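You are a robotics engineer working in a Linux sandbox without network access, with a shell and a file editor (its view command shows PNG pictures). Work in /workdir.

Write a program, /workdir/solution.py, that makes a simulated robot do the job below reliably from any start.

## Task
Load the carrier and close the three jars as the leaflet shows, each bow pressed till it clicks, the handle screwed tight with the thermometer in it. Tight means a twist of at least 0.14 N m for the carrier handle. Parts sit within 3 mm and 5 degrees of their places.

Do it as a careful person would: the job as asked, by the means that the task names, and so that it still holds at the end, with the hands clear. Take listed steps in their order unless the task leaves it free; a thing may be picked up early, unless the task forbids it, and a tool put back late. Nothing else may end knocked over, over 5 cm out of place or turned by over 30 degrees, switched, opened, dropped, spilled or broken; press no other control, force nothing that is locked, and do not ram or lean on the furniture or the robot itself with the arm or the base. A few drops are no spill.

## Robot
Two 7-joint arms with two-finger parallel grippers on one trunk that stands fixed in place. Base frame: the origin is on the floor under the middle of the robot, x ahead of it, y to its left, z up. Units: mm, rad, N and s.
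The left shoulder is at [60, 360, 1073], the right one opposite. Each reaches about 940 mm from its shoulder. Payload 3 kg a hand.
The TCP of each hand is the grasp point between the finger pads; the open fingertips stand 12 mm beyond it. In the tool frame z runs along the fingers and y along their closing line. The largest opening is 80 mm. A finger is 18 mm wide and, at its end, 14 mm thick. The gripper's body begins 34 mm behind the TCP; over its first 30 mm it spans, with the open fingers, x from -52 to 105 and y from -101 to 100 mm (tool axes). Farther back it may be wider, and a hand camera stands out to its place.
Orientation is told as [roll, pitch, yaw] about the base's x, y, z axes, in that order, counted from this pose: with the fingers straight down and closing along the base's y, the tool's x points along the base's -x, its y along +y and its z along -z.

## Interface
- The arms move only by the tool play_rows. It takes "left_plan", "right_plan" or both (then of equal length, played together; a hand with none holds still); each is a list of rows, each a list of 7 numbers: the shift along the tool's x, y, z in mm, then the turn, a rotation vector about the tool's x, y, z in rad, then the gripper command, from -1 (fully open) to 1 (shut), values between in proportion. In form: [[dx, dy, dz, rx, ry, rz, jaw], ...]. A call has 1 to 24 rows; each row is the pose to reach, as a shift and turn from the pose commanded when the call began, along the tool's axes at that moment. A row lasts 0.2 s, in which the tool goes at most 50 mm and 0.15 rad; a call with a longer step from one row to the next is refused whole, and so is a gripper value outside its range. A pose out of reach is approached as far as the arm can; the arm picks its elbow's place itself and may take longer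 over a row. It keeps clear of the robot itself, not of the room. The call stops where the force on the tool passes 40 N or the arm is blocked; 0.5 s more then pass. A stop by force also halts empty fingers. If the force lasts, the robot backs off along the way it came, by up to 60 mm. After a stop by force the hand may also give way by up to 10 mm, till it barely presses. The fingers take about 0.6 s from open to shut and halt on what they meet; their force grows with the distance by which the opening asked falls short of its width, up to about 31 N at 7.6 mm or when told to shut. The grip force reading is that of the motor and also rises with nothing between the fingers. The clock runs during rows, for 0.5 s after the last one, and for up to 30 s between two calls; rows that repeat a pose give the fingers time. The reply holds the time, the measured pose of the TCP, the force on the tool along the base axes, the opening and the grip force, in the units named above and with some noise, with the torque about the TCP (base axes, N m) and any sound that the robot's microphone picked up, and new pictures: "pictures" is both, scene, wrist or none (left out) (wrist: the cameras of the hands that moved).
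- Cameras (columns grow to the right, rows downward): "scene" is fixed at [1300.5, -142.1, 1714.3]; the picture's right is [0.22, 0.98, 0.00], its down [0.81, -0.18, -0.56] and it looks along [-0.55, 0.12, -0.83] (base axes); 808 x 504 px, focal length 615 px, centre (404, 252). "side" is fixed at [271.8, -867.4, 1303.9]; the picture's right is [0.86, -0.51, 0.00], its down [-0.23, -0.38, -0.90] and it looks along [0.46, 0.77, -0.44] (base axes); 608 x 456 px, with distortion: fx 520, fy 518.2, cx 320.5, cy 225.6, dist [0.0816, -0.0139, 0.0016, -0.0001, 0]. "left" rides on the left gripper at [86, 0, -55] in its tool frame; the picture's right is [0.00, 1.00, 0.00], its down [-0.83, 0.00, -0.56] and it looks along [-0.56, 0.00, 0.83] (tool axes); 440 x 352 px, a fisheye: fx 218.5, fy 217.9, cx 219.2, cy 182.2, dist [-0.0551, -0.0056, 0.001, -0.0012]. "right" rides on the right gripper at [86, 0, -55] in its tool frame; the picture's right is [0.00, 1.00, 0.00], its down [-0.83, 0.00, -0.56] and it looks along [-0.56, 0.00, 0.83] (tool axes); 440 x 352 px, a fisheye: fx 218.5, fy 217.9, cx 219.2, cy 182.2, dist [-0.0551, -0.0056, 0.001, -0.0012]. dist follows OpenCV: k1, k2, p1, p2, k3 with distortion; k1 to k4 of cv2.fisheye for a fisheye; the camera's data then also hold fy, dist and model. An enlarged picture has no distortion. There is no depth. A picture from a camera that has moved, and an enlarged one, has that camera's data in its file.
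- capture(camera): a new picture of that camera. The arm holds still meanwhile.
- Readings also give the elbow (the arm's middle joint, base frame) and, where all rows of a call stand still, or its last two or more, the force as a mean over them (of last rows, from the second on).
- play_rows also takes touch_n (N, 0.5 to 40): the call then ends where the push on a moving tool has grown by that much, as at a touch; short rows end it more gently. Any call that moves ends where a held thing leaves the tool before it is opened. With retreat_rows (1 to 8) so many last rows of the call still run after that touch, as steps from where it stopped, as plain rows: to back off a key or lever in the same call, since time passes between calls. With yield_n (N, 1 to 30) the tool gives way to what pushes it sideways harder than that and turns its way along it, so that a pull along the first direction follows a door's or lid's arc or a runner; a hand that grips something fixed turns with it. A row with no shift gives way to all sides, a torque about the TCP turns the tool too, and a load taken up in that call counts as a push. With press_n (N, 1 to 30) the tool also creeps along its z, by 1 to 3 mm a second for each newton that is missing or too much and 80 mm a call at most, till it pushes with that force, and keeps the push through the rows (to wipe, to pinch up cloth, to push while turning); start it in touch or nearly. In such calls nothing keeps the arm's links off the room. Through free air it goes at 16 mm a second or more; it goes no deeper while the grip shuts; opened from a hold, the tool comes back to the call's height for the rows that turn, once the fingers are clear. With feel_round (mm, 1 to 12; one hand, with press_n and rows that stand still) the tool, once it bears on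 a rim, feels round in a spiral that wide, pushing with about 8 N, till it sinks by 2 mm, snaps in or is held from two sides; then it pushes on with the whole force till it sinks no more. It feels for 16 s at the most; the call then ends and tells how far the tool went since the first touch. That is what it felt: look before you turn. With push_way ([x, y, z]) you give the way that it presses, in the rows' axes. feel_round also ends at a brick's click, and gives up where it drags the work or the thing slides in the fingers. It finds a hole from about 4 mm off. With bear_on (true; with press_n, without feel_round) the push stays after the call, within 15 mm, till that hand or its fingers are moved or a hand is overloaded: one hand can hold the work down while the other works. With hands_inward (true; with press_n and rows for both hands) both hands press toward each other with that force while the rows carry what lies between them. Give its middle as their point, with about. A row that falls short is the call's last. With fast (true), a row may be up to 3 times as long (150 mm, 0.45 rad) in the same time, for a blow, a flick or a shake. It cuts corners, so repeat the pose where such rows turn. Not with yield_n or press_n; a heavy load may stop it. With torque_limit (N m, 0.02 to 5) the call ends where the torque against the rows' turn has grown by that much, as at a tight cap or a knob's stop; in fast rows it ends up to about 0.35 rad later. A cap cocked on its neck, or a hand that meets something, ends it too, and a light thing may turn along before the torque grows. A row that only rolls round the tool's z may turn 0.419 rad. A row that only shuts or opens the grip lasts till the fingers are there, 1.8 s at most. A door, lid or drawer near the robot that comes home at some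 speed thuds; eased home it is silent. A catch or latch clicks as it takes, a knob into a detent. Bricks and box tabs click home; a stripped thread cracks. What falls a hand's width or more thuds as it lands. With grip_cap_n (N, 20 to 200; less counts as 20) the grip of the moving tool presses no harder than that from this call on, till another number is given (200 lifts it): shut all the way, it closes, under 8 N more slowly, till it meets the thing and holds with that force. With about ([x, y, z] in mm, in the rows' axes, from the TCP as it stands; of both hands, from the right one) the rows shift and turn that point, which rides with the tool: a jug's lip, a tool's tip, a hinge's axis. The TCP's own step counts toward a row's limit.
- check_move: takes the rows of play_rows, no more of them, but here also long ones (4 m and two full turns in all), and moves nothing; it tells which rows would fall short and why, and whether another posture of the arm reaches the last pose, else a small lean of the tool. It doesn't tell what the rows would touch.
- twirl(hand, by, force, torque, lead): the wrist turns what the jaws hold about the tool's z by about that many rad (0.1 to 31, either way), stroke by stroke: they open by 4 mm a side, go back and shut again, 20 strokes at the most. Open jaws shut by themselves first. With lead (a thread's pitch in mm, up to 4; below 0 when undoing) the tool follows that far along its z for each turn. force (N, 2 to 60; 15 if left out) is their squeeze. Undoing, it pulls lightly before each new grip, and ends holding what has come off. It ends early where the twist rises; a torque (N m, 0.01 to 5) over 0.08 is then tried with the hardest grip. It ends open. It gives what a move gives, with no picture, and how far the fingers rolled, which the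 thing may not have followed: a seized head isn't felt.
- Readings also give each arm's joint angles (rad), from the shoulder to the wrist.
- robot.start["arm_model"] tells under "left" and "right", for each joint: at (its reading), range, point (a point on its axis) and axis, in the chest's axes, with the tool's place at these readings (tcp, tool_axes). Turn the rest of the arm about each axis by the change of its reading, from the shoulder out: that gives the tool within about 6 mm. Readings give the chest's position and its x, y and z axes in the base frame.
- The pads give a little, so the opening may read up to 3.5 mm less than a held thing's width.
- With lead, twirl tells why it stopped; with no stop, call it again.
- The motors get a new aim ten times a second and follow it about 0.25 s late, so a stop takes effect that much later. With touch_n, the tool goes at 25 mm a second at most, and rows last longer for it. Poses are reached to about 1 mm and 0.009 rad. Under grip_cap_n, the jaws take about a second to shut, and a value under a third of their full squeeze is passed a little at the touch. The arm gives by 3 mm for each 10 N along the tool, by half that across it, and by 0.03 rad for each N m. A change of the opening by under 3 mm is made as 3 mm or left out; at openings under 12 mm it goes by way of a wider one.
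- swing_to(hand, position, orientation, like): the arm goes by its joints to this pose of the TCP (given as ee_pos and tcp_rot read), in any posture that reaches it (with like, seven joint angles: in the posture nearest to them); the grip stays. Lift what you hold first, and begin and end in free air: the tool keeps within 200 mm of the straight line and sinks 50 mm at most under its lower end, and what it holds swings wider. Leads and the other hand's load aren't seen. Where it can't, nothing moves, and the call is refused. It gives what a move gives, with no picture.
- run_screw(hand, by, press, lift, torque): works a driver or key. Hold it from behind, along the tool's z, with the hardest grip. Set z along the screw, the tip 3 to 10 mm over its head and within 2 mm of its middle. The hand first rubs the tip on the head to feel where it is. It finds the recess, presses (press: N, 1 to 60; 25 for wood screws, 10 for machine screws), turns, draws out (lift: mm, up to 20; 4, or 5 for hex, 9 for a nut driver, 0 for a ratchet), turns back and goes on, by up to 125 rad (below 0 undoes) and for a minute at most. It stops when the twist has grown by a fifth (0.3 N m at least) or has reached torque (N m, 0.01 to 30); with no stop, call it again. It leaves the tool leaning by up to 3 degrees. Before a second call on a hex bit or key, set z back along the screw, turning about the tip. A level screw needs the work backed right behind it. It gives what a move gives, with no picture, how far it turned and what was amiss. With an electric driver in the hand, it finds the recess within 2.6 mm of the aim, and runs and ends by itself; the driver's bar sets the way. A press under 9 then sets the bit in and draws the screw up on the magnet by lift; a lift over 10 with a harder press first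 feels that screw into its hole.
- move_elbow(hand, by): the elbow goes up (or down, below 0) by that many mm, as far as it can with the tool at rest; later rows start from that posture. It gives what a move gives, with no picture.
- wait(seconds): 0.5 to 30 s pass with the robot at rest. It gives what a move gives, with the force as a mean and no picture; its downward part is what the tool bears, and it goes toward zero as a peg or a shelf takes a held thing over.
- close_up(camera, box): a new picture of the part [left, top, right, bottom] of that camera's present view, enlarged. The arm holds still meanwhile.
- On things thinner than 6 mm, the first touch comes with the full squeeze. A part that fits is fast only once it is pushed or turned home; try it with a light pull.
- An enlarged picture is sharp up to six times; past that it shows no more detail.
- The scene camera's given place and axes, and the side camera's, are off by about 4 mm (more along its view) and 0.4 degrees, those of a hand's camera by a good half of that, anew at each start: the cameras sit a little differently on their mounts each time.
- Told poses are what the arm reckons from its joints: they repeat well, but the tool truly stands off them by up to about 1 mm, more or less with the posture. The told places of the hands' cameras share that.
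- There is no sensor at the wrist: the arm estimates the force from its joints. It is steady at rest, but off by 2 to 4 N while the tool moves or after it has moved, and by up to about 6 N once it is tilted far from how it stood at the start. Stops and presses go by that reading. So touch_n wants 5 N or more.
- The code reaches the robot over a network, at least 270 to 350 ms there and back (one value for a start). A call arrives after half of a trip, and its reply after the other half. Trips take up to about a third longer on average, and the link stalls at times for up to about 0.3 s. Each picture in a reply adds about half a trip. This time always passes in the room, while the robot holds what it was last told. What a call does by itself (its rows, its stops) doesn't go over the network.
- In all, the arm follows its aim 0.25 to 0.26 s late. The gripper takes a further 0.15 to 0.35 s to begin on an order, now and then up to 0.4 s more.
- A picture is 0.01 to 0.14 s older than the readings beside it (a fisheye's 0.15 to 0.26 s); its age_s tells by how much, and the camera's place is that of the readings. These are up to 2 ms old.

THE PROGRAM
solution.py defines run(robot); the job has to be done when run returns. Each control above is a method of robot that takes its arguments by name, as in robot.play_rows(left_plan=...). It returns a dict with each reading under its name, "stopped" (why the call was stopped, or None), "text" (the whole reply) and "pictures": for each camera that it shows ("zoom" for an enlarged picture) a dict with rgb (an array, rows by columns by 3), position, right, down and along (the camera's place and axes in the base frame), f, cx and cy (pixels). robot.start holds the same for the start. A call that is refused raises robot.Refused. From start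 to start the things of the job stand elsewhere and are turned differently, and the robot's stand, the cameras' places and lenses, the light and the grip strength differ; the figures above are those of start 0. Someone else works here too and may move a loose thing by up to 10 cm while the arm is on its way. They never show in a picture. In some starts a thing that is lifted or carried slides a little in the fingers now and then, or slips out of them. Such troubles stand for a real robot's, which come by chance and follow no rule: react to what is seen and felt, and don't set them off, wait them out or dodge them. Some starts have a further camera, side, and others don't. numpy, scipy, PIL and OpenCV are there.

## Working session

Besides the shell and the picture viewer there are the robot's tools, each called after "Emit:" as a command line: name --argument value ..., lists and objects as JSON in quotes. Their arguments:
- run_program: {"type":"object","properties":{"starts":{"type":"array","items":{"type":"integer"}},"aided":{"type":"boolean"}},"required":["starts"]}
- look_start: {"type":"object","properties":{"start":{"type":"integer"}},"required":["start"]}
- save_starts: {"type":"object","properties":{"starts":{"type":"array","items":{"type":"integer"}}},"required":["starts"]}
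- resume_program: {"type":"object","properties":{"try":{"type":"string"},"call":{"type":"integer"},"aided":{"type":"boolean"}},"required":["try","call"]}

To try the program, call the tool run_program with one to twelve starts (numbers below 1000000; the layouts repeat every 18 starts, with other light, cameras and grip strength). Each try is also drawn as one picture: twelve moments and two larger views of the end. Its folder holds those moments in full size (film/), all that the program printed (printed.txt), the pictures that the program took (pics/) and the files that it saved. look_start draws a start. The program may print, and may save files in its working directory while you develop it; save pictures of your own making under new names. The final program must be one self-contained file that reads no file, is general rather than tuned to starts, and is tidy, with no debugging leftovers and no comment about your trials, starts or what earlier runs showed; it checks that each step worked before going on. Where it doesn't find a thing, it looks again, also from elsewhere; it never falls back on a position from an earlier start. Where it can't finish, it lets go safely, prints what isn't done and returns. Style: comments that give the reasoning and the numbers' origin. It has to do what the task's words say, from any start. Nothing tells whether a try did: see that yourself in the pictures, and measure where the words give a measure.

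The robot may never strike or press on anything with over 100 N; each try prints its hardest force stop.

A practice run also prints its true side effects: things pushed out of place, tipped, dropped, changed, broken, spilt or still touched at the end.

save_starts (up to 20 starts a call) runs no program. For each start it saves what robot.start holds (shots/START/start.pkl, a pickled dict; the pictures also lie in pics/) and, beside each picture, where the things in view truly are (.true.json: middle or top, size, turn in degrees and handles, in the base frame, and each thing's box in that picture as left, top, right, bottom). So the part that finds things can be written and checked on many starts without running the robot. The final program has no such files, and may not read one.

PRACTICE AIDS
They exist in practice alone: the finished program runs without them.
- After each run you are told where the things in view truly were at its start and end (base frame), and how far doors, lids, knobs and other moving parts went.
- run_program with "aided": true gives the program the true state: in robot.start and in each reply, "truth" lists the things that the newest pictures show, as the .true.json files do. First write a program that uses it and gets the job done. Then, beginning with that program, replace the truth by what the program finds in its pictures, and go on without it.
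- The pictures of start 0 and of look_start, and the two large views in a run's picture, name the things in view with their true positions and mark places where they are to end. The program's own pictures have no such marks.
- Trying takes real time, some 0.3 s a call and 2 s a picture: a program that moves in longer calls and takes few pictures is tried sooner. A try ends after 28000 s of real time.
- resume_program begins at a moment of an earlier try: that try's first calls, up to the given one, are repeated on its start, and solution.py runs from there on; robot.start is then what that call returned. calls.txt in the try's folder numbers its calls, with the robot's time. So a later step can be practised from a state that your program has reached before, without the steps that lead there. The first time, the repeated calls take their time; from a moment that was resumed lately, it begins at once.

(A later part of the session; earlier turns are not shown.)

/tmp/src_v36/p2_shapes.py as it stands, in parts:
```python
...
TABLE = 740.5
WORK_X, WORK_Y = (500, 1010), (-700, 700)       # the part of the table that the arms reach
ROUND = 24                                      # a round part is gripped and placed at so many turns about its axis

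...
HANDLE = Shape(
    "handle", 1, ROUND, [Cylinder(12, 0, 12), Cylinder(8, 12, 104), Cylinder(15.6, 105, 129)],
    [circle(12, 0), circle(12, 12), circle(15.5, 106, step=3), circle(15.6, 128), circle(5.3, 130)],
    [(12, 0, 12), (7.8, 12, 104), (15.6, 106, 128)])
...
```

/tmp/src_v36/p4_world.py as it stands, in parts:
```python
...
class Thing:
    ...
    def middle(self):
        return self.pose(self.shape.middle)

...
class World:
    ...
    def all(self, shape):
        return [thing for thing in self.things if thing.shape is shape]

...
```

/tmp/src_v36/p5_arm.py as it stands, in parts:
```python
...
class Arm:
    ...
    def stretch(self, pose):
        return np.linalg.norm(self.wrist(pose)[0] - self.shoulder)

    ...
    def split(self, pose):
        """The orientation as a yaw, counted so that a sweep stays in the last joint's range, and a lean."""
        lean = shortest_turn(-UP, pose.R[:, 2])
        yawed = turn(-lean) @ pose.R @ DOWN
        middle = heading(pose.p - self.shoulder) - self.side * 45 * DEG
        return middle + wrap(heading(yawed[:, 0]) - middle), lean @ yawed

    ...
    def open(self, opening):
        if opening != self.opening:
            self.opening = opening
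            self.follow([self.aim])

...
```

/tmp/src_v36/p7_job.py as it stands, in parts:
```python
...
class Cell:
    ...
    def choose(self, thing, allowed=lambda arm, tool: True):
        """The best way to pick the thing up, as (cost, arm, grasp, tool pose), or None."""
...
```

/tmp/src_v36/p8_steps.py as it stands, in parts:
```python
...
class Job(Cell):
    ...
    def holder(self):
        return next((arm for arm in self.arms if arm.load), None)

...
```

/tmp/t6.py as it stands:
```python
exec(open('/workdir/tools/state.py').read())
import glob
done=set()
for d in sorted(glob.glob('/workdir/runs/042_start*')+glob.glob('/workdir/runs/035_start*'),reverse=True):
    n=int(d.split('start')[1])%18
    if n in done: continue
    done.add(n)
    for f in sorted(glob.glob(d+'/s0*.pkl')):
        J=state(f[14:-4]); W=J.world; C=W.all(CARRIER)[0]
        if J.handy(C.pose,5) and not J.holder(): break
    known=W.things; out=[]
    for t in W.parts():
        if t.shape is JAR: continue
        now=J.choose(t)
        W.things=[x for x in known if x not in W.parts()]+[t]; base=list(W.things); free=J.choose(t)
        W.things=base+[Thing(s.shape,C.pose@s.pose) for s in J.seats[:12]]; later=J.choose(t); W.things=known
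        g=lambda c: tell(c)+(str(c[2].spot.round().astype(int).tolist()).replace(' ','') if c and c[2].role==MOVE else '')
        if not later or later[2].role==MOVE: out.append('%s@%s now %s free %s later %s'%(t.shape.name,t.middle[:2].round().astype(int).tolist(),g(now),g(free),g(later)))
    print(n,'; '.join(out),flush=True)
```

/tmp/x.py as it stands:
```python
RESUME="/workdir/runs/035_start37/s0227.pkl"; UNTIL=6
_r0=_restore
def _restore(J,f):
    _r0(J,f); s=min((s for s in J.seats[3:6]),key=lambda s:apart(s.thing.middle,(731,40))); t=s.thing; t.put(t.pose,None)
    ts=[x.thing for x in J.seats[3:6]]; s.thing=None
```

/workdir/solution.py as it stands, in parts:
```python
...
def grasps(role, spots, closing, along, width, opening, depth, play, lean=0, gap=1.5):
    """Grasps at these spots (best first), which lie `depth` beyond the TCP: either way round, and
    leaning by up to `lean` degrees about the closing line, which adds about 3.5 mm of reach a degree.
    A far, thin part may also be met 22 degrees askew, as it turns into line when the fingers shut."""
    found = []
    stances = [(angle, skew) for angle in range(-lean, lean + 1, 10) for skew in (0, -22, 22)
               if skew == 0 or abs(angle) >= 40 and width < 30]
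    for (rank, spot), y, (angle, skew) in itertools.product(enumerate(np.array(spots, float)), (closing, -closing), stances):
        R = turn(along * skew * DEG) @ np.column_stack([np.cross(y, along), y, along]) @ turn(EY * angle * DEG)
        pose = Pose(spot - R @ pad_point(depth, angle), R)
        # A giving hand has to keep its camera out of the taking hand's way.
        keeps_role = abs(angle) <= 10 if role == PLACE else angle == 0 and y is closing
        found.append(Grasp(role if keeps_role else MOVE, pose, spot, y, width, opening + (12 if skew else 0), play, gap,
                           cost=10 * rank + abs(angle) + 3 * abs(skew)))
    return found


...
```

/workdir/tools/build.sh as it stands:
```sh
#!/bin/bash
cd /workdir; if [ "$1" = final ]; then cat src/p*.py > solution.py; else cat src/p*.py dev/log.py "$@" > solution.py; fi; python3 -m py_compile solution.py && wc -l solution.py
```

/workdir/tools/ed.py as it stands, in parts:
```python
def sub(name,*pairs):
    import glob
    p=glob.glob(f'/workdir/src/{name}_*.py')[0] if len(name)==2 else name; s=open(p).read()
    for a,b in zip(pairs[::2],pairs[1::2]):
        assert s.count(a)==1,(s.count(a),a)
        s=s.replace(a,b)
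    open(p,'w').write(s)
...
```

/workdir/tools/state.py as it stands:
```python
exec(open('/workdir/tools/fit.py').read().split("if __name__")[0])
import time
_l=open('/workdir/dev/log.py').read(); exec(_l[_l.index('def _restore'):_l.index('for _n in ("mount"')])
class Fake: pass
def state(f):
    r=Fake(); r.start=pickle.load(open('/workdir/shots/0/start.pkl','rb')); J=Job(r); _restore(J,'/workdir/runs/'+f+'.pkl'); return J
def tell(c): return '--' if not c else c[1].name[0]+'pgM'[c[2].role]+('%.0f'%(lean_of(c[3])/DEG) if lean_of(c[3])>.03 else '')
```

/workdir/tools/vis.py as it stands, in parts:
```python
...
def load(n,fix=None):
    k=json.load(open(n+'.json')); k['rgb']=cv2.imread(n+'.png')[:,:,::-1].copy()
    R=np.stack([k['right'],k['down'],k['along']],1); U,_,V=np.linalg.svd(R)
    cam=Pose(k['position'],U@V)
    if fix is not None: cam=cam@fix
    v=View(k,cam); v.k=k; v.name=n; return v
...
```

```bash
cd /workdir; ls runs/042_start44 | grep -v "^v\|^s0" ; python3 -c "
import cv2,numpy as np
a=[cv2.imread('runs/042_start44/v%03d.png'%n) for n in (95,96,97,98)]
a=[cv2.resize(x,(440,440)) for x in a]
cv2.imwrite('/tmp/m.png',np.hstack(a))"; sed -n 508,524p runs/042_start44/log.txt | cut -c1-260; grep -h "shoulder\|chest" runs/042_start44/*.txt | head -3
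```

```text
calls.txt
film
film.png
log.txt
pics
printed.txt
solution.py
  v095 handle loose=[4.0, 1.5, 4.0, 4.0, 4.0, 0.0] m=0.64/1.0 at=[868.3, -80.6, 757.8] d=[0.9, 1.5, 3.0] rot=[-6.1, -2.3, -3.6] 0.8s
    c390 t=767 r 1  p=[819.0, -47.9, 879.7] r=[2.0, -20.0, 20.0] F=[0.2, -2.1, -3.9] Tz=0.21 w=54.2 J=[1.0, -0.6, -0.3]  
    c391 t=772 r 20  p=[809.6, -49.3, 853.6] r=[1.0, 13.0, 135.0] F=[-0.1, -1.7, -3.2] Tz=0.15 w=54.2 J=[1.2, -0.5, -2.0]  
    c392 t=775 r 9  p=[850.7, -30.3, 842.7] r=[0.0, 27.0, 180.0] F=[1.0, 0.0, -2.3] Tz=0.01 w=54.2 J=[1.2, -0.3, -2.7]  
    c393 t=778 r 5 {'touch_n': 8} p=[850.7, -30.6, 794.4] r=[0.0, 27.0, 180.0] F=[1.7, -1.0, -2.3] Tz=0.24 w=54.2 J=[1.3, -0.3, -2.7]  
    c394 t=779 r 4 {'touch_n': 8} p=[850.5, -30.9, 781.9] r=[0.0, 27.0, 180.0] F=[0.5, -1.3, -3.0] Tz=0.32 w=54.2 J=[1.3, -0.3, -2.7]  
  v096 handle loose=[2.0, 1.5, 2.0, 2.0, 2.0, 0.0] m=0.78/0.9 at=[869.3, -80.5, 759.1] d=[3.4, 0.8, -1.0] rot=[-0.9, -0.3, -0.5] 0.5s
    c396 t=782 r 2 {'touch_n': 8} p=[854.2, -28.6, 782.1] r=[0.0, 27.0, 180.0] F=[0.9, -1.9, -3.6] Tz=0.22 w=54.2 J=[1.4, -0.3, -2.7]  
    c397 t=783 r 1  p=[854.4, -28.9, 782.2] r=[-0.0, 27.0, 180.0] F=[1.1, -0.6, -3.4] Tz=0.2 w=25.7 J=[1.4, -0.3, -2.7]  
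  GOT handle@[850.0, -82.0, 757.0] right role=2 spot=[0.0, 13.5, 117.5] lean=27 w=25.7 in tool [-6.2, 0.0, 10.7]
put_aside right
    c398 t=785 r 2  p=[854.3, -29.0, 808.5] r=[0.0, 27.0, 180.0] F=[0.9, -1.0, -3.7] Tz=0.13 w=0.0 J=[1.3, -0.3, -2.7] STOP stopped in row 2 (right hand): the held thing left the tool; the commanded pose is now the measured one 
    c399 t=786 r 1  p=[854.4, -29.0, 808.7] r=[0.0, 27.0, 180.0] F=[0.9, -1.5, -2.9] Tz=0.17 w=54.5 J=[1.3, -0.3, -2.7]  
TROUBLE in put_aside after c399: the handle slipped from the right hand
recover 
    c400 t=788 r 1  p=[854.2, -28.8, 843.6] r=[0.0, 27.0, 180.0] F=[0.2, -1.3, -3.7] Tz=0.18 w=54.5 J=[1.2, -0.3, -2.7]  
lose handle@[850.0, -82.0, 783.0]
```

View /tmp/m.png

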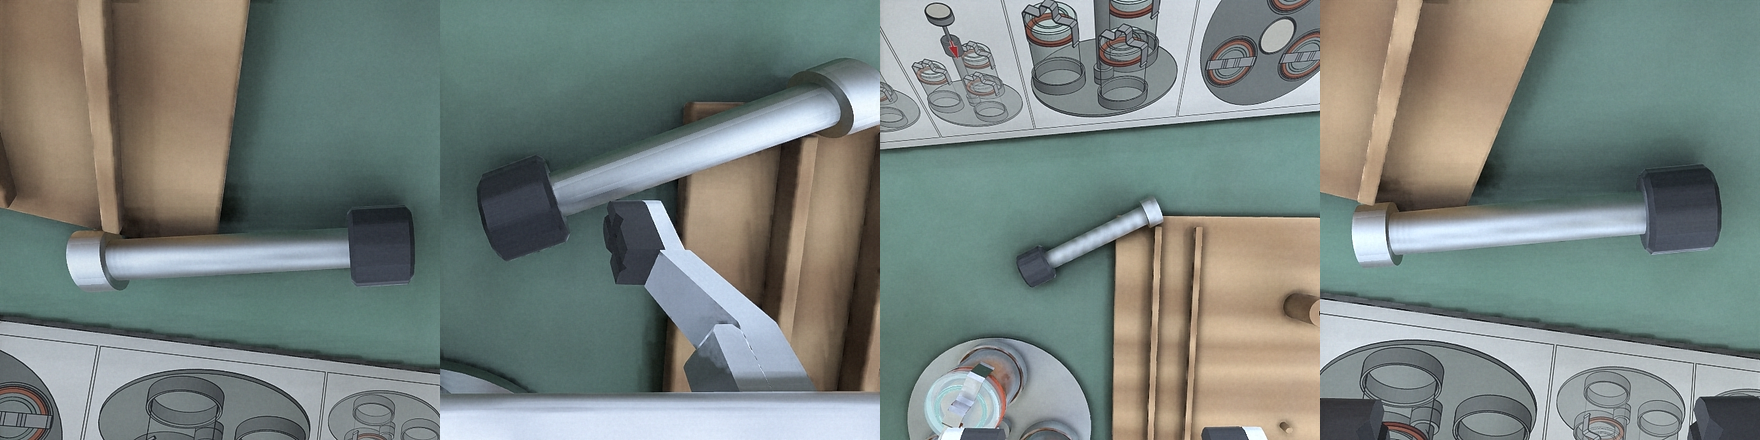

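```bash
cd /workdir; cat > /tmp/t8.py <<'E'
exec(open('/workdir/tools/state.py').read())
import glob
for d,before in (('029_start8',None),('030_start26',None),('042_start44',389),('042_start44',406)):
    fs=sorted(glob.glob('/workdir/runs/'+d+'/s0*.pkl'))
    for f in fs:
        if before and int(f[-8:-4])>before: break
        try: J=state(f[14:-4])
        except Exception as e: continue
        if J.holder() and J.holder().load.shape is HANDLE and not before: break
        if not J.holder(): keep=(f,J)
    f,J=keep; t=J.world.all(HANDLE)[0]; t0=time.time(); c=J.choose(t)
    print(f[14:],t.middle.round(),tell(c),c and (c[2].spot.round(),round(c[0]),c[2].opening,round(c[1].stretch(c[3])),round(c[3].p[2]-TABLE,1)),'%.1fs'%(time.time()-t0))
E
python3 /tmp/t8.py; sed -i 's/^ROUND = 24 /ROUND = 48 /' src/p2_shapes.py; tools/build.sh; python3 /tmp/t8.py; head -20 tools/fit.py
```

```text
029_start8/s0397.pkl [871. -81. 756.] rM25 (array([  0.,  14., 118.]), 516, 42, 711, np.float64(36.2)) 0.5s
030_start26/s0033.pkl [870. -81. 761.] rM30 (array([  0.,  14., 118.]), 482, 42, 685, np.float64(41.5)) 0.2s
042_start44/s0385.pkl [869. -81. 761.] rM20 (array([  0.,  14., 118.]), 537, 42, 712, np.float64(45.9)) 0.7s
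042_start44/s0405.pkl [861. -72. 760.] -- None 1.7s
1934 solution.py
029_start8/s0397.pkl [871. -81. 756.] rM25 (array([  0.,  14., 118.]), 516, 42, 711, np.float64(36.2)) 1.1s
030_start26/s0033.pkl [870. -81. 761.] rM23 (array([  0.,  14., 118.]), 476, 42, 701, np.float64(42.8)) 0.6s
042_start44/s0385.pkl [869. -81. 761.] rg23 (array([ 0.,  0., 86.]), 298, 32, 709, np.float64(27.2)) 0.5s
042_start44/s0405.pkl [861. -72. 760.] rg23 (array([ 0.,  0., 70.]), 272, 32, 704, np.float64(25.7)) 0.5s
exec(open('/workdir/tools/vis.py').read())
import pickle
SH={s.name:s for s in (CARRIER,JAR,RING,LID,BOW,HANDLE,THERMOMETER,BOARD,LEAFLET)}
def recs(n):
    out=[]
    with open(n+'.pkl','rb') as f:
        while True:
            try: r=pickle.load(f)
            except EOFError: break
            r['guess']=Pose(*r['guess']); r['fit']=Pose(*r['fit']); r['shape']=SH[r['shape']]
            sc=[]
            for p,kind,q,half in r['screens']:
                s=(Box if kind=='Box' else Cylinder).__new__(Box if kind=='Box' else Cylinder); s.pose=Pose(*q); s.half=half; sc.append((Pose(*p),s))
            r['screens']=sc; out.append(r)
    return out
def show(names,cols=3,S=1.0,raw=False,key='fit'):
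    ims=[]
    for n in names:
        k=0
        if ':' in n: n,k=n.split(':'); k=int(k)
```

```bash
cd /workdir; python3 /tmp/t7.py 029_start8/s0397 handle | grep -A2 right; python3 /tmp/t7.py 030_start26/s0033 handle | grep -A2 right; grep -n "GOT handle" -B8 -A12 runs/030_start26/log.txt | cut -c1-220 | head -40
```

```text
('right', (0, 14, 118))
    (np.float64(0.0), 'st -1', 'tw -50', '', 'lean 25', {})
    (np.float64(0.0), 'st -1', 'tw 130', '', 'lean 25', {})
('right', (0, 0, 70))
    (np.float64(5.9), 'st 1', 'tw 53', '', 'lean 23', {'table': np.float64(2.3), 'board': np.float64(5.3)})
    (np.float64(5.9), 'st 1', 'tw -127', '', 'lean 23', {'table': np.float64(2.3), 'board': np.float64(5.3)})
('right', (0, 0, 52))
    (np.float64(8.9), 'st -0', 'tw 46', '', 'lean 23', {'table': np.float64(0.9), 'board': np.float64(8.9)})
    (np.float64(8.9), 'st -0', 'tw -134', '', 'lean 23', {'table': np.float64(0.9), 'board': np.float64(8.9)})
('right', (0, 0, 86))
    (np.float64(2.7), 'st 0', 'tw 43', '', 'lean 23', {'table': np.float64(2.6), 'board': np.float64(2.6)})
    (np.float64(2.7), 'st 0', 'tw -137', '', 'lean 23', {'table': np.float64(2.6), 'board': np.float64(2.6)})
('right', (0, 0, 32))
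    (np.float64(14.8), 'st 1', 'tw 38', '', 'lean 26', {'table': np.float64(1.1), 'board': np.float64(14.3)})
    (np.float64(14.8), 'st 1', 'tw -142', '', 'lean 26', {'table': np.float64(1.1), 'board': np.float64(14.3)})
('right', (0, 0, 6))
    (np.float64(14.7), 'st 0', 'tw 50', '', 'lean 23', {'table': np.float64(0.2), 'board': np.float64(14.6)})
    (np.float64(14.7), 'st 0', 'tw -130', '', 'lean 23', {'table': np.float64(0.2), 'board': np.float64(14.6)})
('right', (0, 0, 117))
    (np.float64(8.5), 'st 2', 'tw 49', '', 'lean 23', {'table': np.float64(7.7), 'board': np.float64(0.5)})
    (np.float64(8.5), 'st 2', 'tw -131', '', 'lean 23', {'table': np.float64(7.7), 'board': np.float64(0.5), 'bow': np.float64(0.6)})
('right', (0, 0, 32))
    (np.float64(12.0), 'st 4', 'tw 59', '', 'lean 25', {'board': np.float64(10.0), 'ring': np.float64(7.6)})
    (np.float64(12.0), 'st 4', 'tw -121', '', 'lean 25', {'board': np.float64(10.0), 'ring': np.float64(7.6)})
--
('right', (0, 0, 6))
    (np.float64(20.5), 'st 1', 'tw 53', '', 'lean 23', {'board': np.float64(16.1), 'ring': np.float64(19.8)})
    (np.float64(20.5), 'st 1', 'tw -127', '', 'lean 23', {'board': np.float64(16.1), 'ring': np.float64(19.8)})
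--
('right', (0, 14, 118))
    (np.float64(0.0), 'st -20', 'tw -47', '', 'lean 30', {})
    (np.float64(0.0), 'st -20', 'tw 133', '', 'lean 30', {})
('right', (0, 0, 70))
    (np.float64(1.6), 'st -2', 'tw 47', '', 'lean 23', {'ring': np.float64(1.6)})
    (np.float64(1.6), 'st -2', 'tw -133', '', 'lean 23', {'ring': np.float64(1.6)})
('right', (0, 0, 52))
    (np.float64(4.5), 'st -1', 'tw 49', '', 'lean 23', {'board': np.float64(4.5), 'ring': np.float64(1.7)})
    (np.float64(4.5), 'st -1', 'tw -131', '', 'lean 23', {'board': np.float64(4.5), 'ring': np.float64(1.7)})
('right', (0, 0, 86))
    (np.float64(0.0), 'st -1', 'tw 37', '', 'lean 24', {})
    (np.float64(0.0), 'st -1', 'tw -143', '', 'lean 24', {})
('right', (0, 0, 117))
    (np.float64(0.0), 'st -1', 'tw 52', '', 'lean 25', {})
    (np.float64(0.0), 'st -2', 'tw 43', '', 'lean 23', {})
39-    c36 t=134 r 1  p=[795.6, -55.9, 868.5] r=[2.0, -30.0, 19.0] F=[0.4, -3.2, -0.7] Tz=0.2 w=42.0 J=[0.8, -0.0, 0.0]  
40-  v015 handle loose=[4.0, 1.5, 4.0, 4.0, 4.0, 0.0] m=0.69/1.0 at=[869.1, -81.8, 758.2] d=[-1.3, -0.7, -3.0] rot=[-3.8, -1.4, 0.0] 0.8s
41-  v015 handle loose=[4.0, 1.5, 4.0, 4.0, 4.0, 0.0] m=0.75/1.0 at=[869.1, -80.7, 757.8] d=[-1.3, 0.4, 3.1] rot=[-5.6, -2.0, -2.5] 0.7s
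42-    c38 t=138 r 4  p=[841.8, -31.8, 849.9] r=[0.0, -30.0, 18.0] F=[-1.6, -2.9, -1.9] Tz=0.04 w=42.0 J=[1.1, -0.1, 0.1]  
43-    c39 t=141 r 7 {'touch_n': 8} p=[841.8, -31.9, 785.2] r=[0.0, -30.0, 18.0] F=[-0.3, -3.1, -0.5] Tz=0.2 w=42.0 J=[1.2, -0.1, 0.1]  
44-    c40 t=143 r 4 {'touch_n': 8} p=[841.9, -32.3, 773.8] r=[0.0, -30.0, 18.0] F=[-1.3, -3.3, 1.7] Tz=0.03 w=42.0 J=[1.2, -0.1, 0.1]  
45-  v016 handle loose=[2.0, 1.5, 2.0, 2.0, 2.0, 0.0] m=0.58/0.9 at=[869.4, -80.3, 757.7] d=[0.3, 0.4, -0.1] rot=[1.3, 0.5, 0.5] 0.4s
46-    c42 t=145 r 1  p=[842.3, -32.6, 773.4] r=[-0.0, -30.0, 18.0] F=[1.2, -2.8, 1.6] Tz=0.11 w=24.8 J=[1.2, -0.1, 0.1]  
47:  GOT handle@[869.0, -80.0, 756.0] right role=2 spot=[0.0, 13.5, 117.5] lean=30 w=24.8 in tool [-0.2, 0.0, 7.5]
48-  lane [[751.0, 57.0, 740.0], [680.0, 20.0, 740.0]]
49-put_aside right
50-    c43 t=147 r 4  p=[841.2, -32.6, 848.6] r=[0.0, -30.0, 18.0] F=[0.9, -2.2, -2.3] Tz=0.13 w=24.8 J=[1.1, -0.1, 0.1]  
51-    c44 t=152 r 20  p=[572.6, -391.2, 849.6] r=[0.0, -30.0, 18.0] F=[-0.2, -3.6, -1.4] Tz=0.15 w=24.8 J=[0.4, 0.6, -0.3]  
52-    c45 t=155 r 7 {'touch_n': 8} p=[573.4, -392.1, 786.0] r=[0.0, -30.0, 18.0] F=[2.3, -3.8, -2.5] Tz=0.2 w=24.8 J=[0.6, 0.4, -0.4]  
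53-    c46 t=157 r 6 {'touch_n': 6} p=[573.3, -392.4, 773.8] r=[0.0, -30.0, 18.0] F=[0.5, -3.7, -3.2] Tz=0.2 w=24.8 J=[0.6, 0.4, -0.4]  
54-    c47 t=158 r 1  p=[573.3, -392.3, 774.0] r=[0.0, -30.0, 18.0] F=[0.4, -3.6, -2.3] Tz=0.19 w=41.6 J=[0.6, 0.4, -0.4]  
55-    c48 t=160 r 2  p=[572.4, -393.2, 849.3] r=[0.0, -30.0, 18.0] F=[0.6, -2.7, -2.9] Tz=0.27 w=41.6 J=[0.4, 0.6, -0.3]  
56-fetch_carrier carrier@[751.0, 57.0, 752.0]
57-pick carrier@[751.0, 57.0, 752.0] 
58-    c49 t=164 r 16  p=[619.2, -539.4, 999.9] r=[-0.0, -0.0, 90.0] F=[-0.4, -0.3, 0.6] Tz=-0.05 w=41.6 J=[0.6, 1.3, -1.5]  
59-    c50 t=168 l 14  p=[694.8, 4.9, 865.0] r=[-0.0, 0.0, -87.0] F=[-0.1, 1.3, -0.5] Tz=-0.02 w=80.0 J=[0.8, 0.4, -0.8]  
--
489-  v097 handle loose=[4.0, 1.5, 4.0, 4.0, 4.0, 0.0] m=0.73/1.0 at=[599.0, -439.9, 754.4] d=[-0.6, -0.4, -0.3] rot=[-0.2, -0.1, 0.3] 0.7s
490-  v097 handle loose=[4.0, 4.0, 4.0, 6.0, 6.0, 0.0] m=0.72/1.0 at=[599.0, -439.9, 754.3] d=[-0.6, -0.4, -1.1] rot=[1.5, 0.5, 0.3] 1.4s
491-  v097 handle loose=[4.0, 1.5, 4.0, 4.0, 4.0, 0.0] m=0.73/1.0 at=[599.0, -439.9, 754.4] d=[0.0, -0.0, -0.3] rot=[-0.2, -0.1, 0.0] 0.6s
492-    c389 t=746 r 1  p=[598.4, -434.2, 841.7] r=[0.0, -2.0, 108.0] F=[0.9, -0.8, 0.1] Tz=-0.22 w=32.0 J=[0.4, -0.2, -2.2]  
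493-    c390 t=750 r 8 {'touch_n': 8} p=[597.2, -434.6, 770.8] r=[-0.0, -2.0, 108.0] F=[-0.4, -0.4, 0.3] Tz=-0.03 w=32.0 J=[0.6, -0.2, -2.3]  
494-    c391 t=751 r 4 {'touch_n': 8} p=[597.5, -433.9, 759.2] r=[-0.0, -2.0, 108.0] F=[-0.1, 0.4, 1.5] Tz=-0.2 w=32.0 J=[0.6, -0.2, -2.3]  
495-  v098 handle loose=[2.0, 1.5, 2.0, 2.0, 2.0, 0.0] m=0.84/1.0 at=[599.0, -439.6, 754.9] d=[-0.0, 0.2, 0.5] rot=[0.6, 0.2, 0.0] 0.4s
496-    c393 t=754 r 1  p=[597.3, -434.0, 758.9] r=[-0.0, -2.0, 108.0] F=[-0.3, 0.1, 1.5] Tz=-0.14 w=15.2 J=[0.6, -0.2, -2.3]  
497:  GOT handle@[599.0, -440.0, 755.0] right role=1 spot=[0.0, 0.0, 70.0] lean=2 w=15.2 in tool [0.6, 0.0, 3.7]
498-hand_over right
499-    c394 t=759 r 20  p=[636.2, -111.7, 910.3] r=[-0.0, -22.0, 100.0] F=[-0.5, -3.4, -3.2] Tz=-0.26 w=15.2 J=[0.4, -0.0, -1.8]  
500-    c395 t=763 r 18  p=[680.4, 260.1, 881.2] r=[-0.0, -45.0, 90.0] F=[0.4, -4.3, -3.7] Tz=-0.15 w=15.2 J=[1.2, 0.2, -1.4]  
501-    c396 t=765 l 1  p=[620.5, 539.9, 999.6] r=[-0.0, -0.0, -90.0] F=[-0.1, 1.5, -1.8] Tz=-0.02 w=49.6 J=[0.3, 0.9, -1.7]  
502-    c397 t=767 l 6  p=[679.7, 341.2, 958.6] r=[0.0, -45.0, -90.0] F=[2.3, -0.9, -0.1] Tz=0.02 w=49.6 J=[0.8, 1.1, -1.8]  
503-sight_held left handle@[680.0, 258.0, 874.0]
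504-  v099 handle loose=[2.0, 3.0, 3.0, 2.5, 1.5, 0.0] m=0.70/1.0 at=[682.4, 260.2, 874.2] d=[2.3, 1.8, -0.1] rot=[-0.5, -0.1, 0.1] 0.5s
505-  v099 handle loose=[5.0, 7.5, 7.5, 6.3, 3.8, 0.0] m=0.71/1.0 at=[682.4, 260.6, 874.4] d=[2.3, 2.2, -0.0] rot=[-0.5, -0.1, 0.1] 1.4s
506-    c399 t=770 l 1  p=[682.0, 318.9, 931.8] r=[0.0, -45.0, -90.0] F=[2.0, 1.5, -1.0] Tz=0.14 w=49.6 J=[0.8, 1.0, -1.8]  
```

```bash
cd /workdir; python3 -c "
import pickle,glob
for f in sorted(glob.glob('shots/*/start.pkl'),key=lambda f:int(f.split('/')[1])):
    s=pickle.load(open(f,'rb')); print(f.split('/')[1],s['chest position'],s['arm_model']['right']['point'][0],s['right_ee_pos'])
" | head -30; cat tools/sim.py
```

```text
0 [0.1, -0.1, 1072.9] [60.0, -360.0, 0.0] [479.6, -198.5, 1043.9]
1 [0.1, -0.1, 1073.2] [60.0, -360.0, 0.0] [636.2, -166.0, 1084.2]
2 [-0.1, -0.0, 1073.1] [60.0, -360.0, 0.0] [478.6, -254.1, 1008.1]
3 [-0.1, 0.1, 1073.0] [60.0, -360.0, 0.0] [605.4, -191.8, 1047.8]
4 [-0.1, -0.0, 1073.0] [60.0, -360.0, 0.0] [631.3, -183.6, 995.6]
5 [-0.2, 0.0, 1073.1] [60.0, -360.0, 0.0] [642.0, -172.6, 1049.3]
6 [-0.0, 0.1, 1073.1] [60.0, -360.0, 0.0] [553.7, -345.8, 1023.0]
7 [-0.1, 0.1, 1073.1] [60.0, -360.0, 0.0] [591.9, -122.3, 995.0]
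8 [0.1, -0.1, 1073.1] [60.0, -360.0, 0.0] [498.1, -152.7, 1002.1]
9 [0.1, -0.2, 1073.0] [60.0, -360.0, 0.0] [447.6, -303.8, 1079.6]
10 [0.0, -0.1, 1073.1] [60.0, -360.0, 0.0] [557.7, -186.6, 981.7]
11 [0.0, 0.0, 1073.0] [60.0, -360.0, 0.0] [578.2, -222.3, 1007.5]
12 [-0.2, -0.1, 1073.2] [60.0, -360.0, 0.0] [551.0, -271.4, 1070.2]
13 [-0.0, -0.2, 1073.1] [60.0, -360.0, 0.0] [650.1, -180.7, 1059.1]
14 [-0.0, 0.1, 1073.3] [60.0, -360.0, 0.0] [543.3, -330.9, 1058.5]
15 [0.1, 0.0, 1073.0] [60.0, -360.0, 0.0] [513.0, -273.3, 1037.2]
16 [0.1, -0.0, 1073.0] [60.0, -360.0, 0.0] [486.9, -246.1, 1007.6]
17 [-0.1, -0.0, 1072.8] [60.0, -360.0, 0.0] [594.2, -305.4, 996.9]
1001 [-0.2, -0.2, 1073.1] [60.0, -360.0, 0.0] [400.8, -605.3, 975.7]
20002 [-0.1, -0.1, 1072.9] [60.0, -360.0, 0.0] [487.2, -194.6, 1070.6]
300003 [-0.1, 0.0, 1072.9] [60.0, -360.0, 0.0] [459.9, -255.6, 1008.0]
400004 [0.0, 0.1, 1073.0] [60.0, -360.0, 0.0] [492.7, -163.5, 1072.1]
500005 [0.1, -0.2, 1073.2] [60.0, -360.0, 0.0] [522.7, -157.8, 1043.8]
777777 [0.1, 0.0, 1073.0] [60.0, -360.0, 0.0] [570.3, -320.7, 1038.1]
# planner-only simulator: python tools/sim.py FIRST LAST [moves] [drops] ; env V=1 verbose, C=1 collision check
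import os; os.environ['OMP_NUM_THREADS']=os.environ['OPENBLAS_NUM_THREADS']='1'
exec(open('/workdir/tools/wide.py').read().split('if __name__')[0])
import io, contextlib, traceback
V=os.environ.get('V'); CHECK=os.environ.get('C')
START=pickle.load(open('/workdir/shots/0/start.pkl','rb'))
BASE={}
for d in sorted(glob.glob('/workdir/runs/0[23]*_start*')):
    ds=sorted(glob.glob(d+'/s0*.pkl'))
    if ds and int(ds[0][-8:-4])<45: BASE[int(d.split('start')[1])%18]=ds[0]
def gap(a,b): return cKDTree(a.skin[:,:2]).query(b.skin[:,:2])[0].min() if apart(a.middle,b.middle)<a.shape.radius+b.shape.radius+60 else 99
class Sim:
    class Refused(Exception): pass
    def __init__(s,seed,moves,drops):
        s.rng=r=np.random.default_rng(seed); s.start=dict(START); s.notes=[]; s.calls=0
        d=pickle.load(open(BASE[sorted(BASE)[seed%len(BASE)]],'rb')); s.W=W=World(); W.top=d['top']
        T=[Thing(SH[n],Pose(*o)) for n,_,o in d['things']]; W.things=[t for t in T if t.shape not in (JAR,LID,BOW)]
        s.car=c=W.all(CARRIER)[0]; c.put(c.pose.turned(r.uniform(0,7)*UP,c.pose.p),None)
        for t in T:
            if t.shape in (JAR,LID,BOW):
                for k in range(9999):
                    p=np.array([r.uniform(570,950),c.middle[1]+r.uniform(-110,500),0])
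                    if min(np.hypot(p[0]-60,p[1]-360),np.hypot(p[0]-60,p[1]+360))>r.uniform(840,895): continue
                    t.put(t.pose.turned(r.uniform(0,7)*UP,t.middle).moved((p-t.middle)*(1,1,0)),None)
                    if all(gap(t,o)>28 for o in W.things) and apart(t.middle,c.middle)>PLATE: break
                W.things.append(t)
            elif t.shape in (HANDLE,THERMOMETER) and r.random()<.6:
                at=t.middle
                while s.land(t,at,120,usual=True,clear=25) or np.hypot(t.middle[0]-60,t.middle[1]+360)>885: pass
        s.moves=set(r.integers(0,18,moves)); s.drops=set(r.integers(0,18,drops)); s.picks=0; s.fall=None
        s.pose={}; s.width={'left':80,'right':80}; s.held={}
    def land(s,t,at,spread,usual=False,clear=1,lo=0):
        r=s.rng; W=s.W; board=W.all(BOARD)[0]
        for k in range(999):
            ly=LYING[t.shape][0 if usual or r.random()<.6 else r.integers(len(LYING[t.shape]))]
            R=turn(r.uniform(0,7)*UP)@ly.rests[-1 if r.random()<.5 or t.shape is THERMOMETER else 0]
            p=at*(1,1,0)+level(r.uniform(0,7))*r.uniform(lo,spread+k/5)+900*UP
            t.put(Pose(p-R@t.shape.middle,R),None)
            t.put(t.pose.raised(-W.room(t.skin,np.zeros(len(t.skin)),[t])),None); low=t.skin[:,2].min()-TABLE
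            if W.inland(t.middle[None])[0]>25 and (low<1 or low<(18 if t.shape is RING else 9) and np.abs(board.pose.local(t.middle)[:2]/(110,140)).max()<1 or 4<low<6 and apart(t.middle,s.car.middle)<85) and (clear<2 or all(gap(t,o)>clear for o in W.things if o is not t and (o is not board or low<1))): return
    def true(s,t,pose=None):
        p=(pose or t.pose)(t.shape.middle); return min(s.W.all(t.shape),key=lambda o:np.linalg.norm(o.middle-p))
    def reply(s,**k):
        s.calls+=1; R=dict(stopped=None,text='snap'); R.update(k)
        for h,P in s.pose.items():
            R[h+'_ee_pos']=P.p; R[h+'_tcp_rot']=Rotation.from_matrix(P.R@DOWN).as_euler('xyz'); R[h+'_gripper_width']=s.width[h]; R[h+'_joint angles']=[0]*7
        return R
    def play_rows(s,**k):
        h='left' if 'left_plan' in k else 'right'; arm=s.J.arms[h=='right']; P0=arm.aim; last=P0
        for i,row in enumerate(k[h+'_plan']):
            P=P0@Pose(row[:3],turn(np.array(row[3:6])))
            if np.linalg.norm(P.p-last.p)>50 or angle_between(P.R,last.R)>.15: s.note('long row')
            if arm.stretch(P)>722: s.note('stretch %.0f'%arm.stretch(P))
            if abs(arm.twist(P))>165*DEG or abs(arm.twist(P)-arm.twist(last))>1: s.note('twist')
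            last=s.pose[h]=P; t=s.held.get(h)
            if t: t[0].put(P@t[1],None)
            if CHECK and 'touch_n' not in k:
                a=s.W.room(*arm.hull(P,round(s.width[h]),0),[x[0] for x in s.held.values()]+[s.true(arm.load) if arm.load else s.last])
                if a<-1: s.note('hand hits %.0f at %s'%(a,np.round(P.p)))
            if t and s.fall is not None and len(s.held)==1 and t[0].shape is not CARRIER:
                s.fall-=1
                if s.fall<0 and t[0].skin[:,2].min()>TABLE+25:
                    s.fall=None; del s.held[h]; s.width[h]=0; s.land(t[0],t[0].middle,30 if t[0].shape in (LID,RING) else 100)
                    s.note('drop %s %s z%s'%(t[0].shape.name,np.round(t[0].middle),np.round(t[0].pose.R[2,2],1)),1); return s.reply(stopped='left the tool')
        o=(1-row[6])*40
        if o>0:
            s.width[h]=o; t=s.held.pop(h,None)
            if t and not any(x[0] is t[0] for x in s.held.values()):
                t=t[0]; C=s.J.world.all(CARRIER)[0].pose
                if t.shape is not CARRIER and apart(t.middle,s.car.middle)<70:
                    seat=min((x for x in s.J.seats if x.shape is t.shape),key=lambda x:apart(C(x.pose.p),t.middle)); t.put(t.shape.spun_like(C@seat.pose,t.pose.R),s.car)
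                else:
                    rest=s.W.rests(t,t.pose)
                    if rest: t.put(rest[0],None)
                    else: s.note('topple',1); s.land(t,t.middle,25,usual=True)
        return s.reply()
    def note(s,x,ok=0):
        if V: print('   !',x,file=sys.stderr)
        x=x if ok else 'BAD '+x
        if not any(n[:12]==x[:12] for n in s.notes) or ok: s.notes.append(x)
    last=None
S=None
def _gaze(self,arm,thing):
    def fit(pose,loose):
        t=S.true(thing,pose); P=thing.shape.spun_like(t.pose,pose.R)
        return Fit(P,.9,1) if np.linalg.norm(t.middle-pose(thing.shape.middle))<12 and thing.shape.askew(P,pose)<.3 else Fit(pose,.1,1)
    return None,fit
Cell.gaze=_gaze; Arm.snap=lambda self,box:Fake(); Cell.calibrate=lambda self,arm:[self.use(arm).travel(self.lookout(arm,self.the(CARRIER).middle,y*arm.side)) for y in (0,-90,-180)]
Fake.camera=Pose()
def _furn(self,views): self.top=S.W.top; self.things=[t for t in self.things if t.shape is not LEAFLET]+[Thing(LEAFLET,t.pose) for t in S.W.all(LEAFLET)]
World.find_furniture=_furn
World.sightings=lambda self,views,shape,ways,but=None:[] if but else [t.pose for t in S.W.all(shape)]
_grip=Arm.grip
def grip(self,thing,grasp):
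    t=S.true(thing); S.last=t; S.width[self.name]=grasp.width; _grip(self,thing,grasp); S.held[self.name]=(t,self.pose.inv()@t.pose)
Arm.grip=grip
_co=Job.centre_on
def co(self,arm,thing):
    n=S.picks; S.picks+=1; t=S.true(thing); S.last=t
    if V: print('pick',arm.name,thing.shape.name,np.round(thing.middle),'lean %.0f'%(lean_of(arm.aim)/DEG),file=sys.stderr)
    if n in S.moves and thing.shape is not CARRIER and not t.base:
        S.land(t,t.middle,100,usual=True,clear=12,lo=50); S.note('move %s %s'%(t.shape.name,np.round(t.middle)),1)
    if n in S.drops: S.fall=int(S.rng.choice([2,3,3,4,4,6,10,14]))
    _co(self,arm,thing)
Job.centre_on=co
Job.insert=lambda self,arm,tool,entry:arm.feel(tool,6,2)
Job.tighten=lambda self,arm,grasp:True
Sim.twirl=lambda s,**k:s.reply(stopped='twist')
def one(seed,moves,drops):
    global S
    S=Sim(seed,moves,drops); J=S.J=Job(S); S.pose={a.name:a.pose for a in J.arms}; out=io.StringIO(); t0=time.time()
    with contextlib.redirect_stdout(sys.stdout if V else out):
        try: J.run(); res='ok'
        except Trouble as t: res='FAIL'
        except Exception: res='CRASH '+traceback.format_exc()[-300:]
    said=list(dict.fromkeys(l[7:] for l in out.getvalue().split('\n') if l and 'slipped' not in l and 'between' not in l))
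    if res!='ok':
        sh=next(x.shape for x in J.seats if not x.thing); C=J.world.all(CARRIER)[0]
        said+=['%s r%.0f dc%.0f z%.0f up%.1f'%(t.shape.name,min(apart(t.middle,a.shoulder) for a in J.arms),apart(t.middle,C.middle),t.middle[2],t.pose.R[2,2]) for t in J.world.all(sh) if not t.base]
    print(seed,res,S.calls,'picks',S.picks,'%.0fs'%(time.time()-t0),S.notes,said,flush=True); return J
if __name__=='__main__' and len(sys.argv)>2:
    a=[int(x) for x in sys.argv[1:]]+[0,0]
    for seed in range(a[0],a[1]+1): one(seed,a[2],a[3])
```

```bash
cd /workdir; cat tools/ed.py; python3 - <<'E'
exec(open('tools/ed.py').read())
sub('p6','abs(angle) >= 40 and width < 30]','abs(angle) >= 40 and width < 20]')
E
tools/build.sh; python3 /tmp/t8.py; time python3 /tmp/t6.py > /tmp/t6_new.txt; cp -r src /tmp/src_v37; cat /tmp/src_v36/p*.py dev/log.py > solution.py; python3 /tmp/t6.py > /tmp/t6_old.txt; tools/build.sh; diff /tmp/t6_old.txt /tmp/t6_new.txt
```

```text
def sub(name,*pairs):
    import glob
    p=glob.glob(f'/workdir/src/{name}_*.py')[0] if len(name)==2 else name; s=open(p).read()
    for a,b in zip(pairs[::2],pairs[1::2]):
        assert s.count(a)==1,(s.count(a),a)
        s=s.replace(a,b)
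    open(p,'w').write(s)
def between(name,a,b,new):
    import glob
    p=glob.glob(f'/workdir/src/{name}_*.py')[0] if len(name)==2 else name; s=open(p).read()
    assert s.count(a)==1,(s.count(a),a); i=s.index(a); j=s.index(b,i+1) if b else len(s)
    open(p,'w').write(s[:i]+new+s[j:])
1934 solution.py
029_start8/s0397.pkl [871. -81. 756.] rM25 (array([  0.,  14., 118.]), 516, 42, 711, np.float64(36.2)) 0.9s
030_start26/s0033.pkl [870. -81. 761.] rM23 (array([  0.,  14., 118.]), 476, 42, 701, np.float64(42.8)) 0.5s
042_start44/s0385.pkl [869. -81. 761.] rg23 (array([ 0.,  0., 86.]), 298, 32, 709, np.float64(27.2)) 0.4s
042_start44/s0385.pkl [869. -81. 761.] rg23 (array([ 0.,  0., 86.]), 298, 32, 709, np.float64(27.2)) 0.4s
1934 solution.py
real	3m17.578s
user	3m16.474s
sys	0m0.141s
```

```bash
cd /workdir; cat /tmp/t6_new.txt; head -5 tools/vis.py
```

```text
17 thermometer@[932, -404] now rM38[0,13,77] free rM38[0,13,77] later rM38[0,13,77]
16 handle@[811, -381] now rM2[0,0,117] free rM2[0,0,117] later rM2[0,0,117]; bow@[879, 236] now lM10[-30,0,-11] free lM10[-30,0,-11] later lM10[-30,0,-11]
15 bow@[861, 99] now lM10[-30,0,-11] free lM10[-30,0,-11] later lM10[-30,0,-11]
14 lid@[843, -102] now rM10[13,0,4] free rM10[13,0,4] later rM10[13,0,4]
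13 lid@[922, 373] now lM30[13,0,4] free lM30[13,0,4] later lM30[13,0,4]; bow@[733, 485] now lM[30,0,-11] free lM[31,0,-14] later lM[31,0,-14]
12 lid@[938, 347] now lM30[13,0,4] free lM30[13,0,4] later lM30[13,0,4]; bow@[871, 434] now lM10[0,0,16] free lM10[0,0,16] later lM10[0,0,16]
11 lid@[910, 341] now lM20[13,0,4] free lM20[13,0,4] later lM20[13,0,4]; bow@[704, 403] now lM[31,0,-14] free lM[31,0,-14] later lM[31,0,-14]; bow@[603, 136] now lg free lg later lM[-30,0,-11]
10 bow@[717, 512] now lM[31,0,-14] free lM[31,0,-14] later lM[31,0,-14]
9 thermometer@[829, -588] now rM21[0,0,77] free rM21[0,0,77] later rM21[0,0,77]
8 lid@[923, 352] now -- free lM30[13,0,4] later lM30[13,0,4]
7 bow@[878, 233] now lM10[0,0,16] free lM10[0,0,16] later lM10[0,0,16]
6 handle@[618, -446] now rM2[0,0,117] free rM2[0,0,117] later rM2[0,0,117]; lid@[919, 235] now -- free lM30[13,0,4] later lM30[13,0,4]
5 lid@[884, 295] now lM20[13,0,4] free lM10[13,0,4] later lM10[13,0,4]
4 bow@[809, 380] now lM[-31,0,-14] free lM[0,0,13] later lM[0,0,13]; bow@[772, 510] now lM[0,0,-11] free lM[19,0,1] later lM[19,0,1]; bow@[562, 426] now lM[0,0,13] free lM[19,0,1] later lM[19,0,1]
3 bow@[726, 201] now lM[31,0,-14] free lM[31,0,-14] later lM[31,0,-14]
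2 thermometer@[821, -522] now rM[0,0,77] free rM[0,0,77] later rM[0,0,77]
1 bow@[799, 479] now lM[31,0,-14] free lM[31,0,-14] later lM[31,0,-14]; thermometer@[891, -250] now rM15[0,13,77] free rM15[0,13,77] later rM15[0,13,77]
0 handle@[877, -471] now rM2[0,0,117] free rM2[0,0,117] later rM2[0,0,117]; lid@[857, 107] now lM20[0,0,4] free lM10[13,0,4] later lM10[13,0,4]; bow@[790, 385] now lM[0,0,13] free lM[0,0,13] later lM[0,0,13]
import sys,json,glob,os
_src=''.join(open(f).read() for f in sorted(glob.glob('/workdir/src/p[1-8]_*.py')))
exec(compile(_src,'src','exec'))
def load(n,fix=None):
    k=json.load(open(n+'.json')); k['rgb']=cv2.imread(n+'.png')[:,:,::-1].copy()
```

```bash
cd /workdir; echo 'RESUME="/workdir/runs/042_start44/s0385.pkl"; UNTIL=13' > /tmp/x.py; tools/build.sh /tmp/x.py
```

```text
1935 solution.py
```

Emit:
resume_program --try "042_start44" --call 385

```text
start 44: the program ran to its end; ended at 951 s after 45 calls; force stops 0; side effects: none; picture: runs/043_start44/film.png
truly, at the start (base frame, mm): jar carrier middle [750.0, 57.0, 751.0], turned -87.0 degrees; small jar of apricots middle [590.0, 166.0, 778.0], turned -54.0 degrees; rubber ring middle [656.0, -147.0, 758.0], turned -91.0 degrees; glass lid middle [598.0, 302.0, 746.0], turned -3.0 degrees; small jar of apricots middle [694.0, 233.0, 778.0], turned 177.0 degrees; rubber ring middle [746.0, -149.0, 758.0], turned -91.0 degrees; glass lid middle [837.0, 469.0, 746.0], turned -106.0 degrees; small jar of apricots middle [851.0, 250.0, 778.0], turned 80.0 degrees; rubber ring middle [836.0, -150.0, 758.0], turned -91.0 degrees; glass lid middle [923.0, 353.0, 746.0], turned -66.0 degrees; dial thermometer middle [766.0, -412.0, 761.0], turned 74.0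 degrees; spring bow middle [613.0, 403.0, 746.0], turned 77.0 degrees; spring bow middle [828.0, 386.0, 746.0], turned -13.0 degrees; spring bow middle [701.0, 518.0, 746.0], turned -179.0 degrees; carrier handle middle [869.0, -82.0, 757.0], turned -160.0 degrees; draining board middle [745.0, -204.0, 765.0], turned -91.0 degrees
truly, at the end (base frame, mm): jar carrier middle [682.0, 21.0, 751.0], turned -88.0 degrees; small jar of apricots middle [657.0, -30.0, 783.0], turned -97.0 degrees; rubber ring middle [657.0, -29.0, 813.0], turned -105.0 degrees; glass lid middle [657.0, -30.0, 821.0], turned -1.0 degrees; small jar of apricots middle [738.0, 23.0, 783.0], turned 179.0 degrees; rubber ring middle [737.0, 23.0, 813.0], turned -89.0 degrees; glass lid middle [737.0, 23.0, 821.0], turned -88.0 degrees; small jar of apricots middle [651.0, 68.0, 783.0], turned 67.0 degrees; rubber ring middle [651.0, 68.0, 813.0], turned -88.0 degrees; glass lid middle [651.0, 68.0, 821.0], turned 10.0 degrees; dial thermometer middle [766.0, -412.0, 761.0], turned 74.0 degrees; spring bow middle [657.0, -30.0, 824.0], turned -28.0 degrees; spring bow middle [738.0, 23.0, 824.0], turned -27.0 degrees; spring bow middle [651.0, 68.0, 824.0], turned -28.0 degrees; carrier handle middle [682.0, 21.0, 818.0], turned -140.0 degrees; draining board middle [745.0, -204.0, 765.0], turned -91.0 degrees
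not done: thermometer
```

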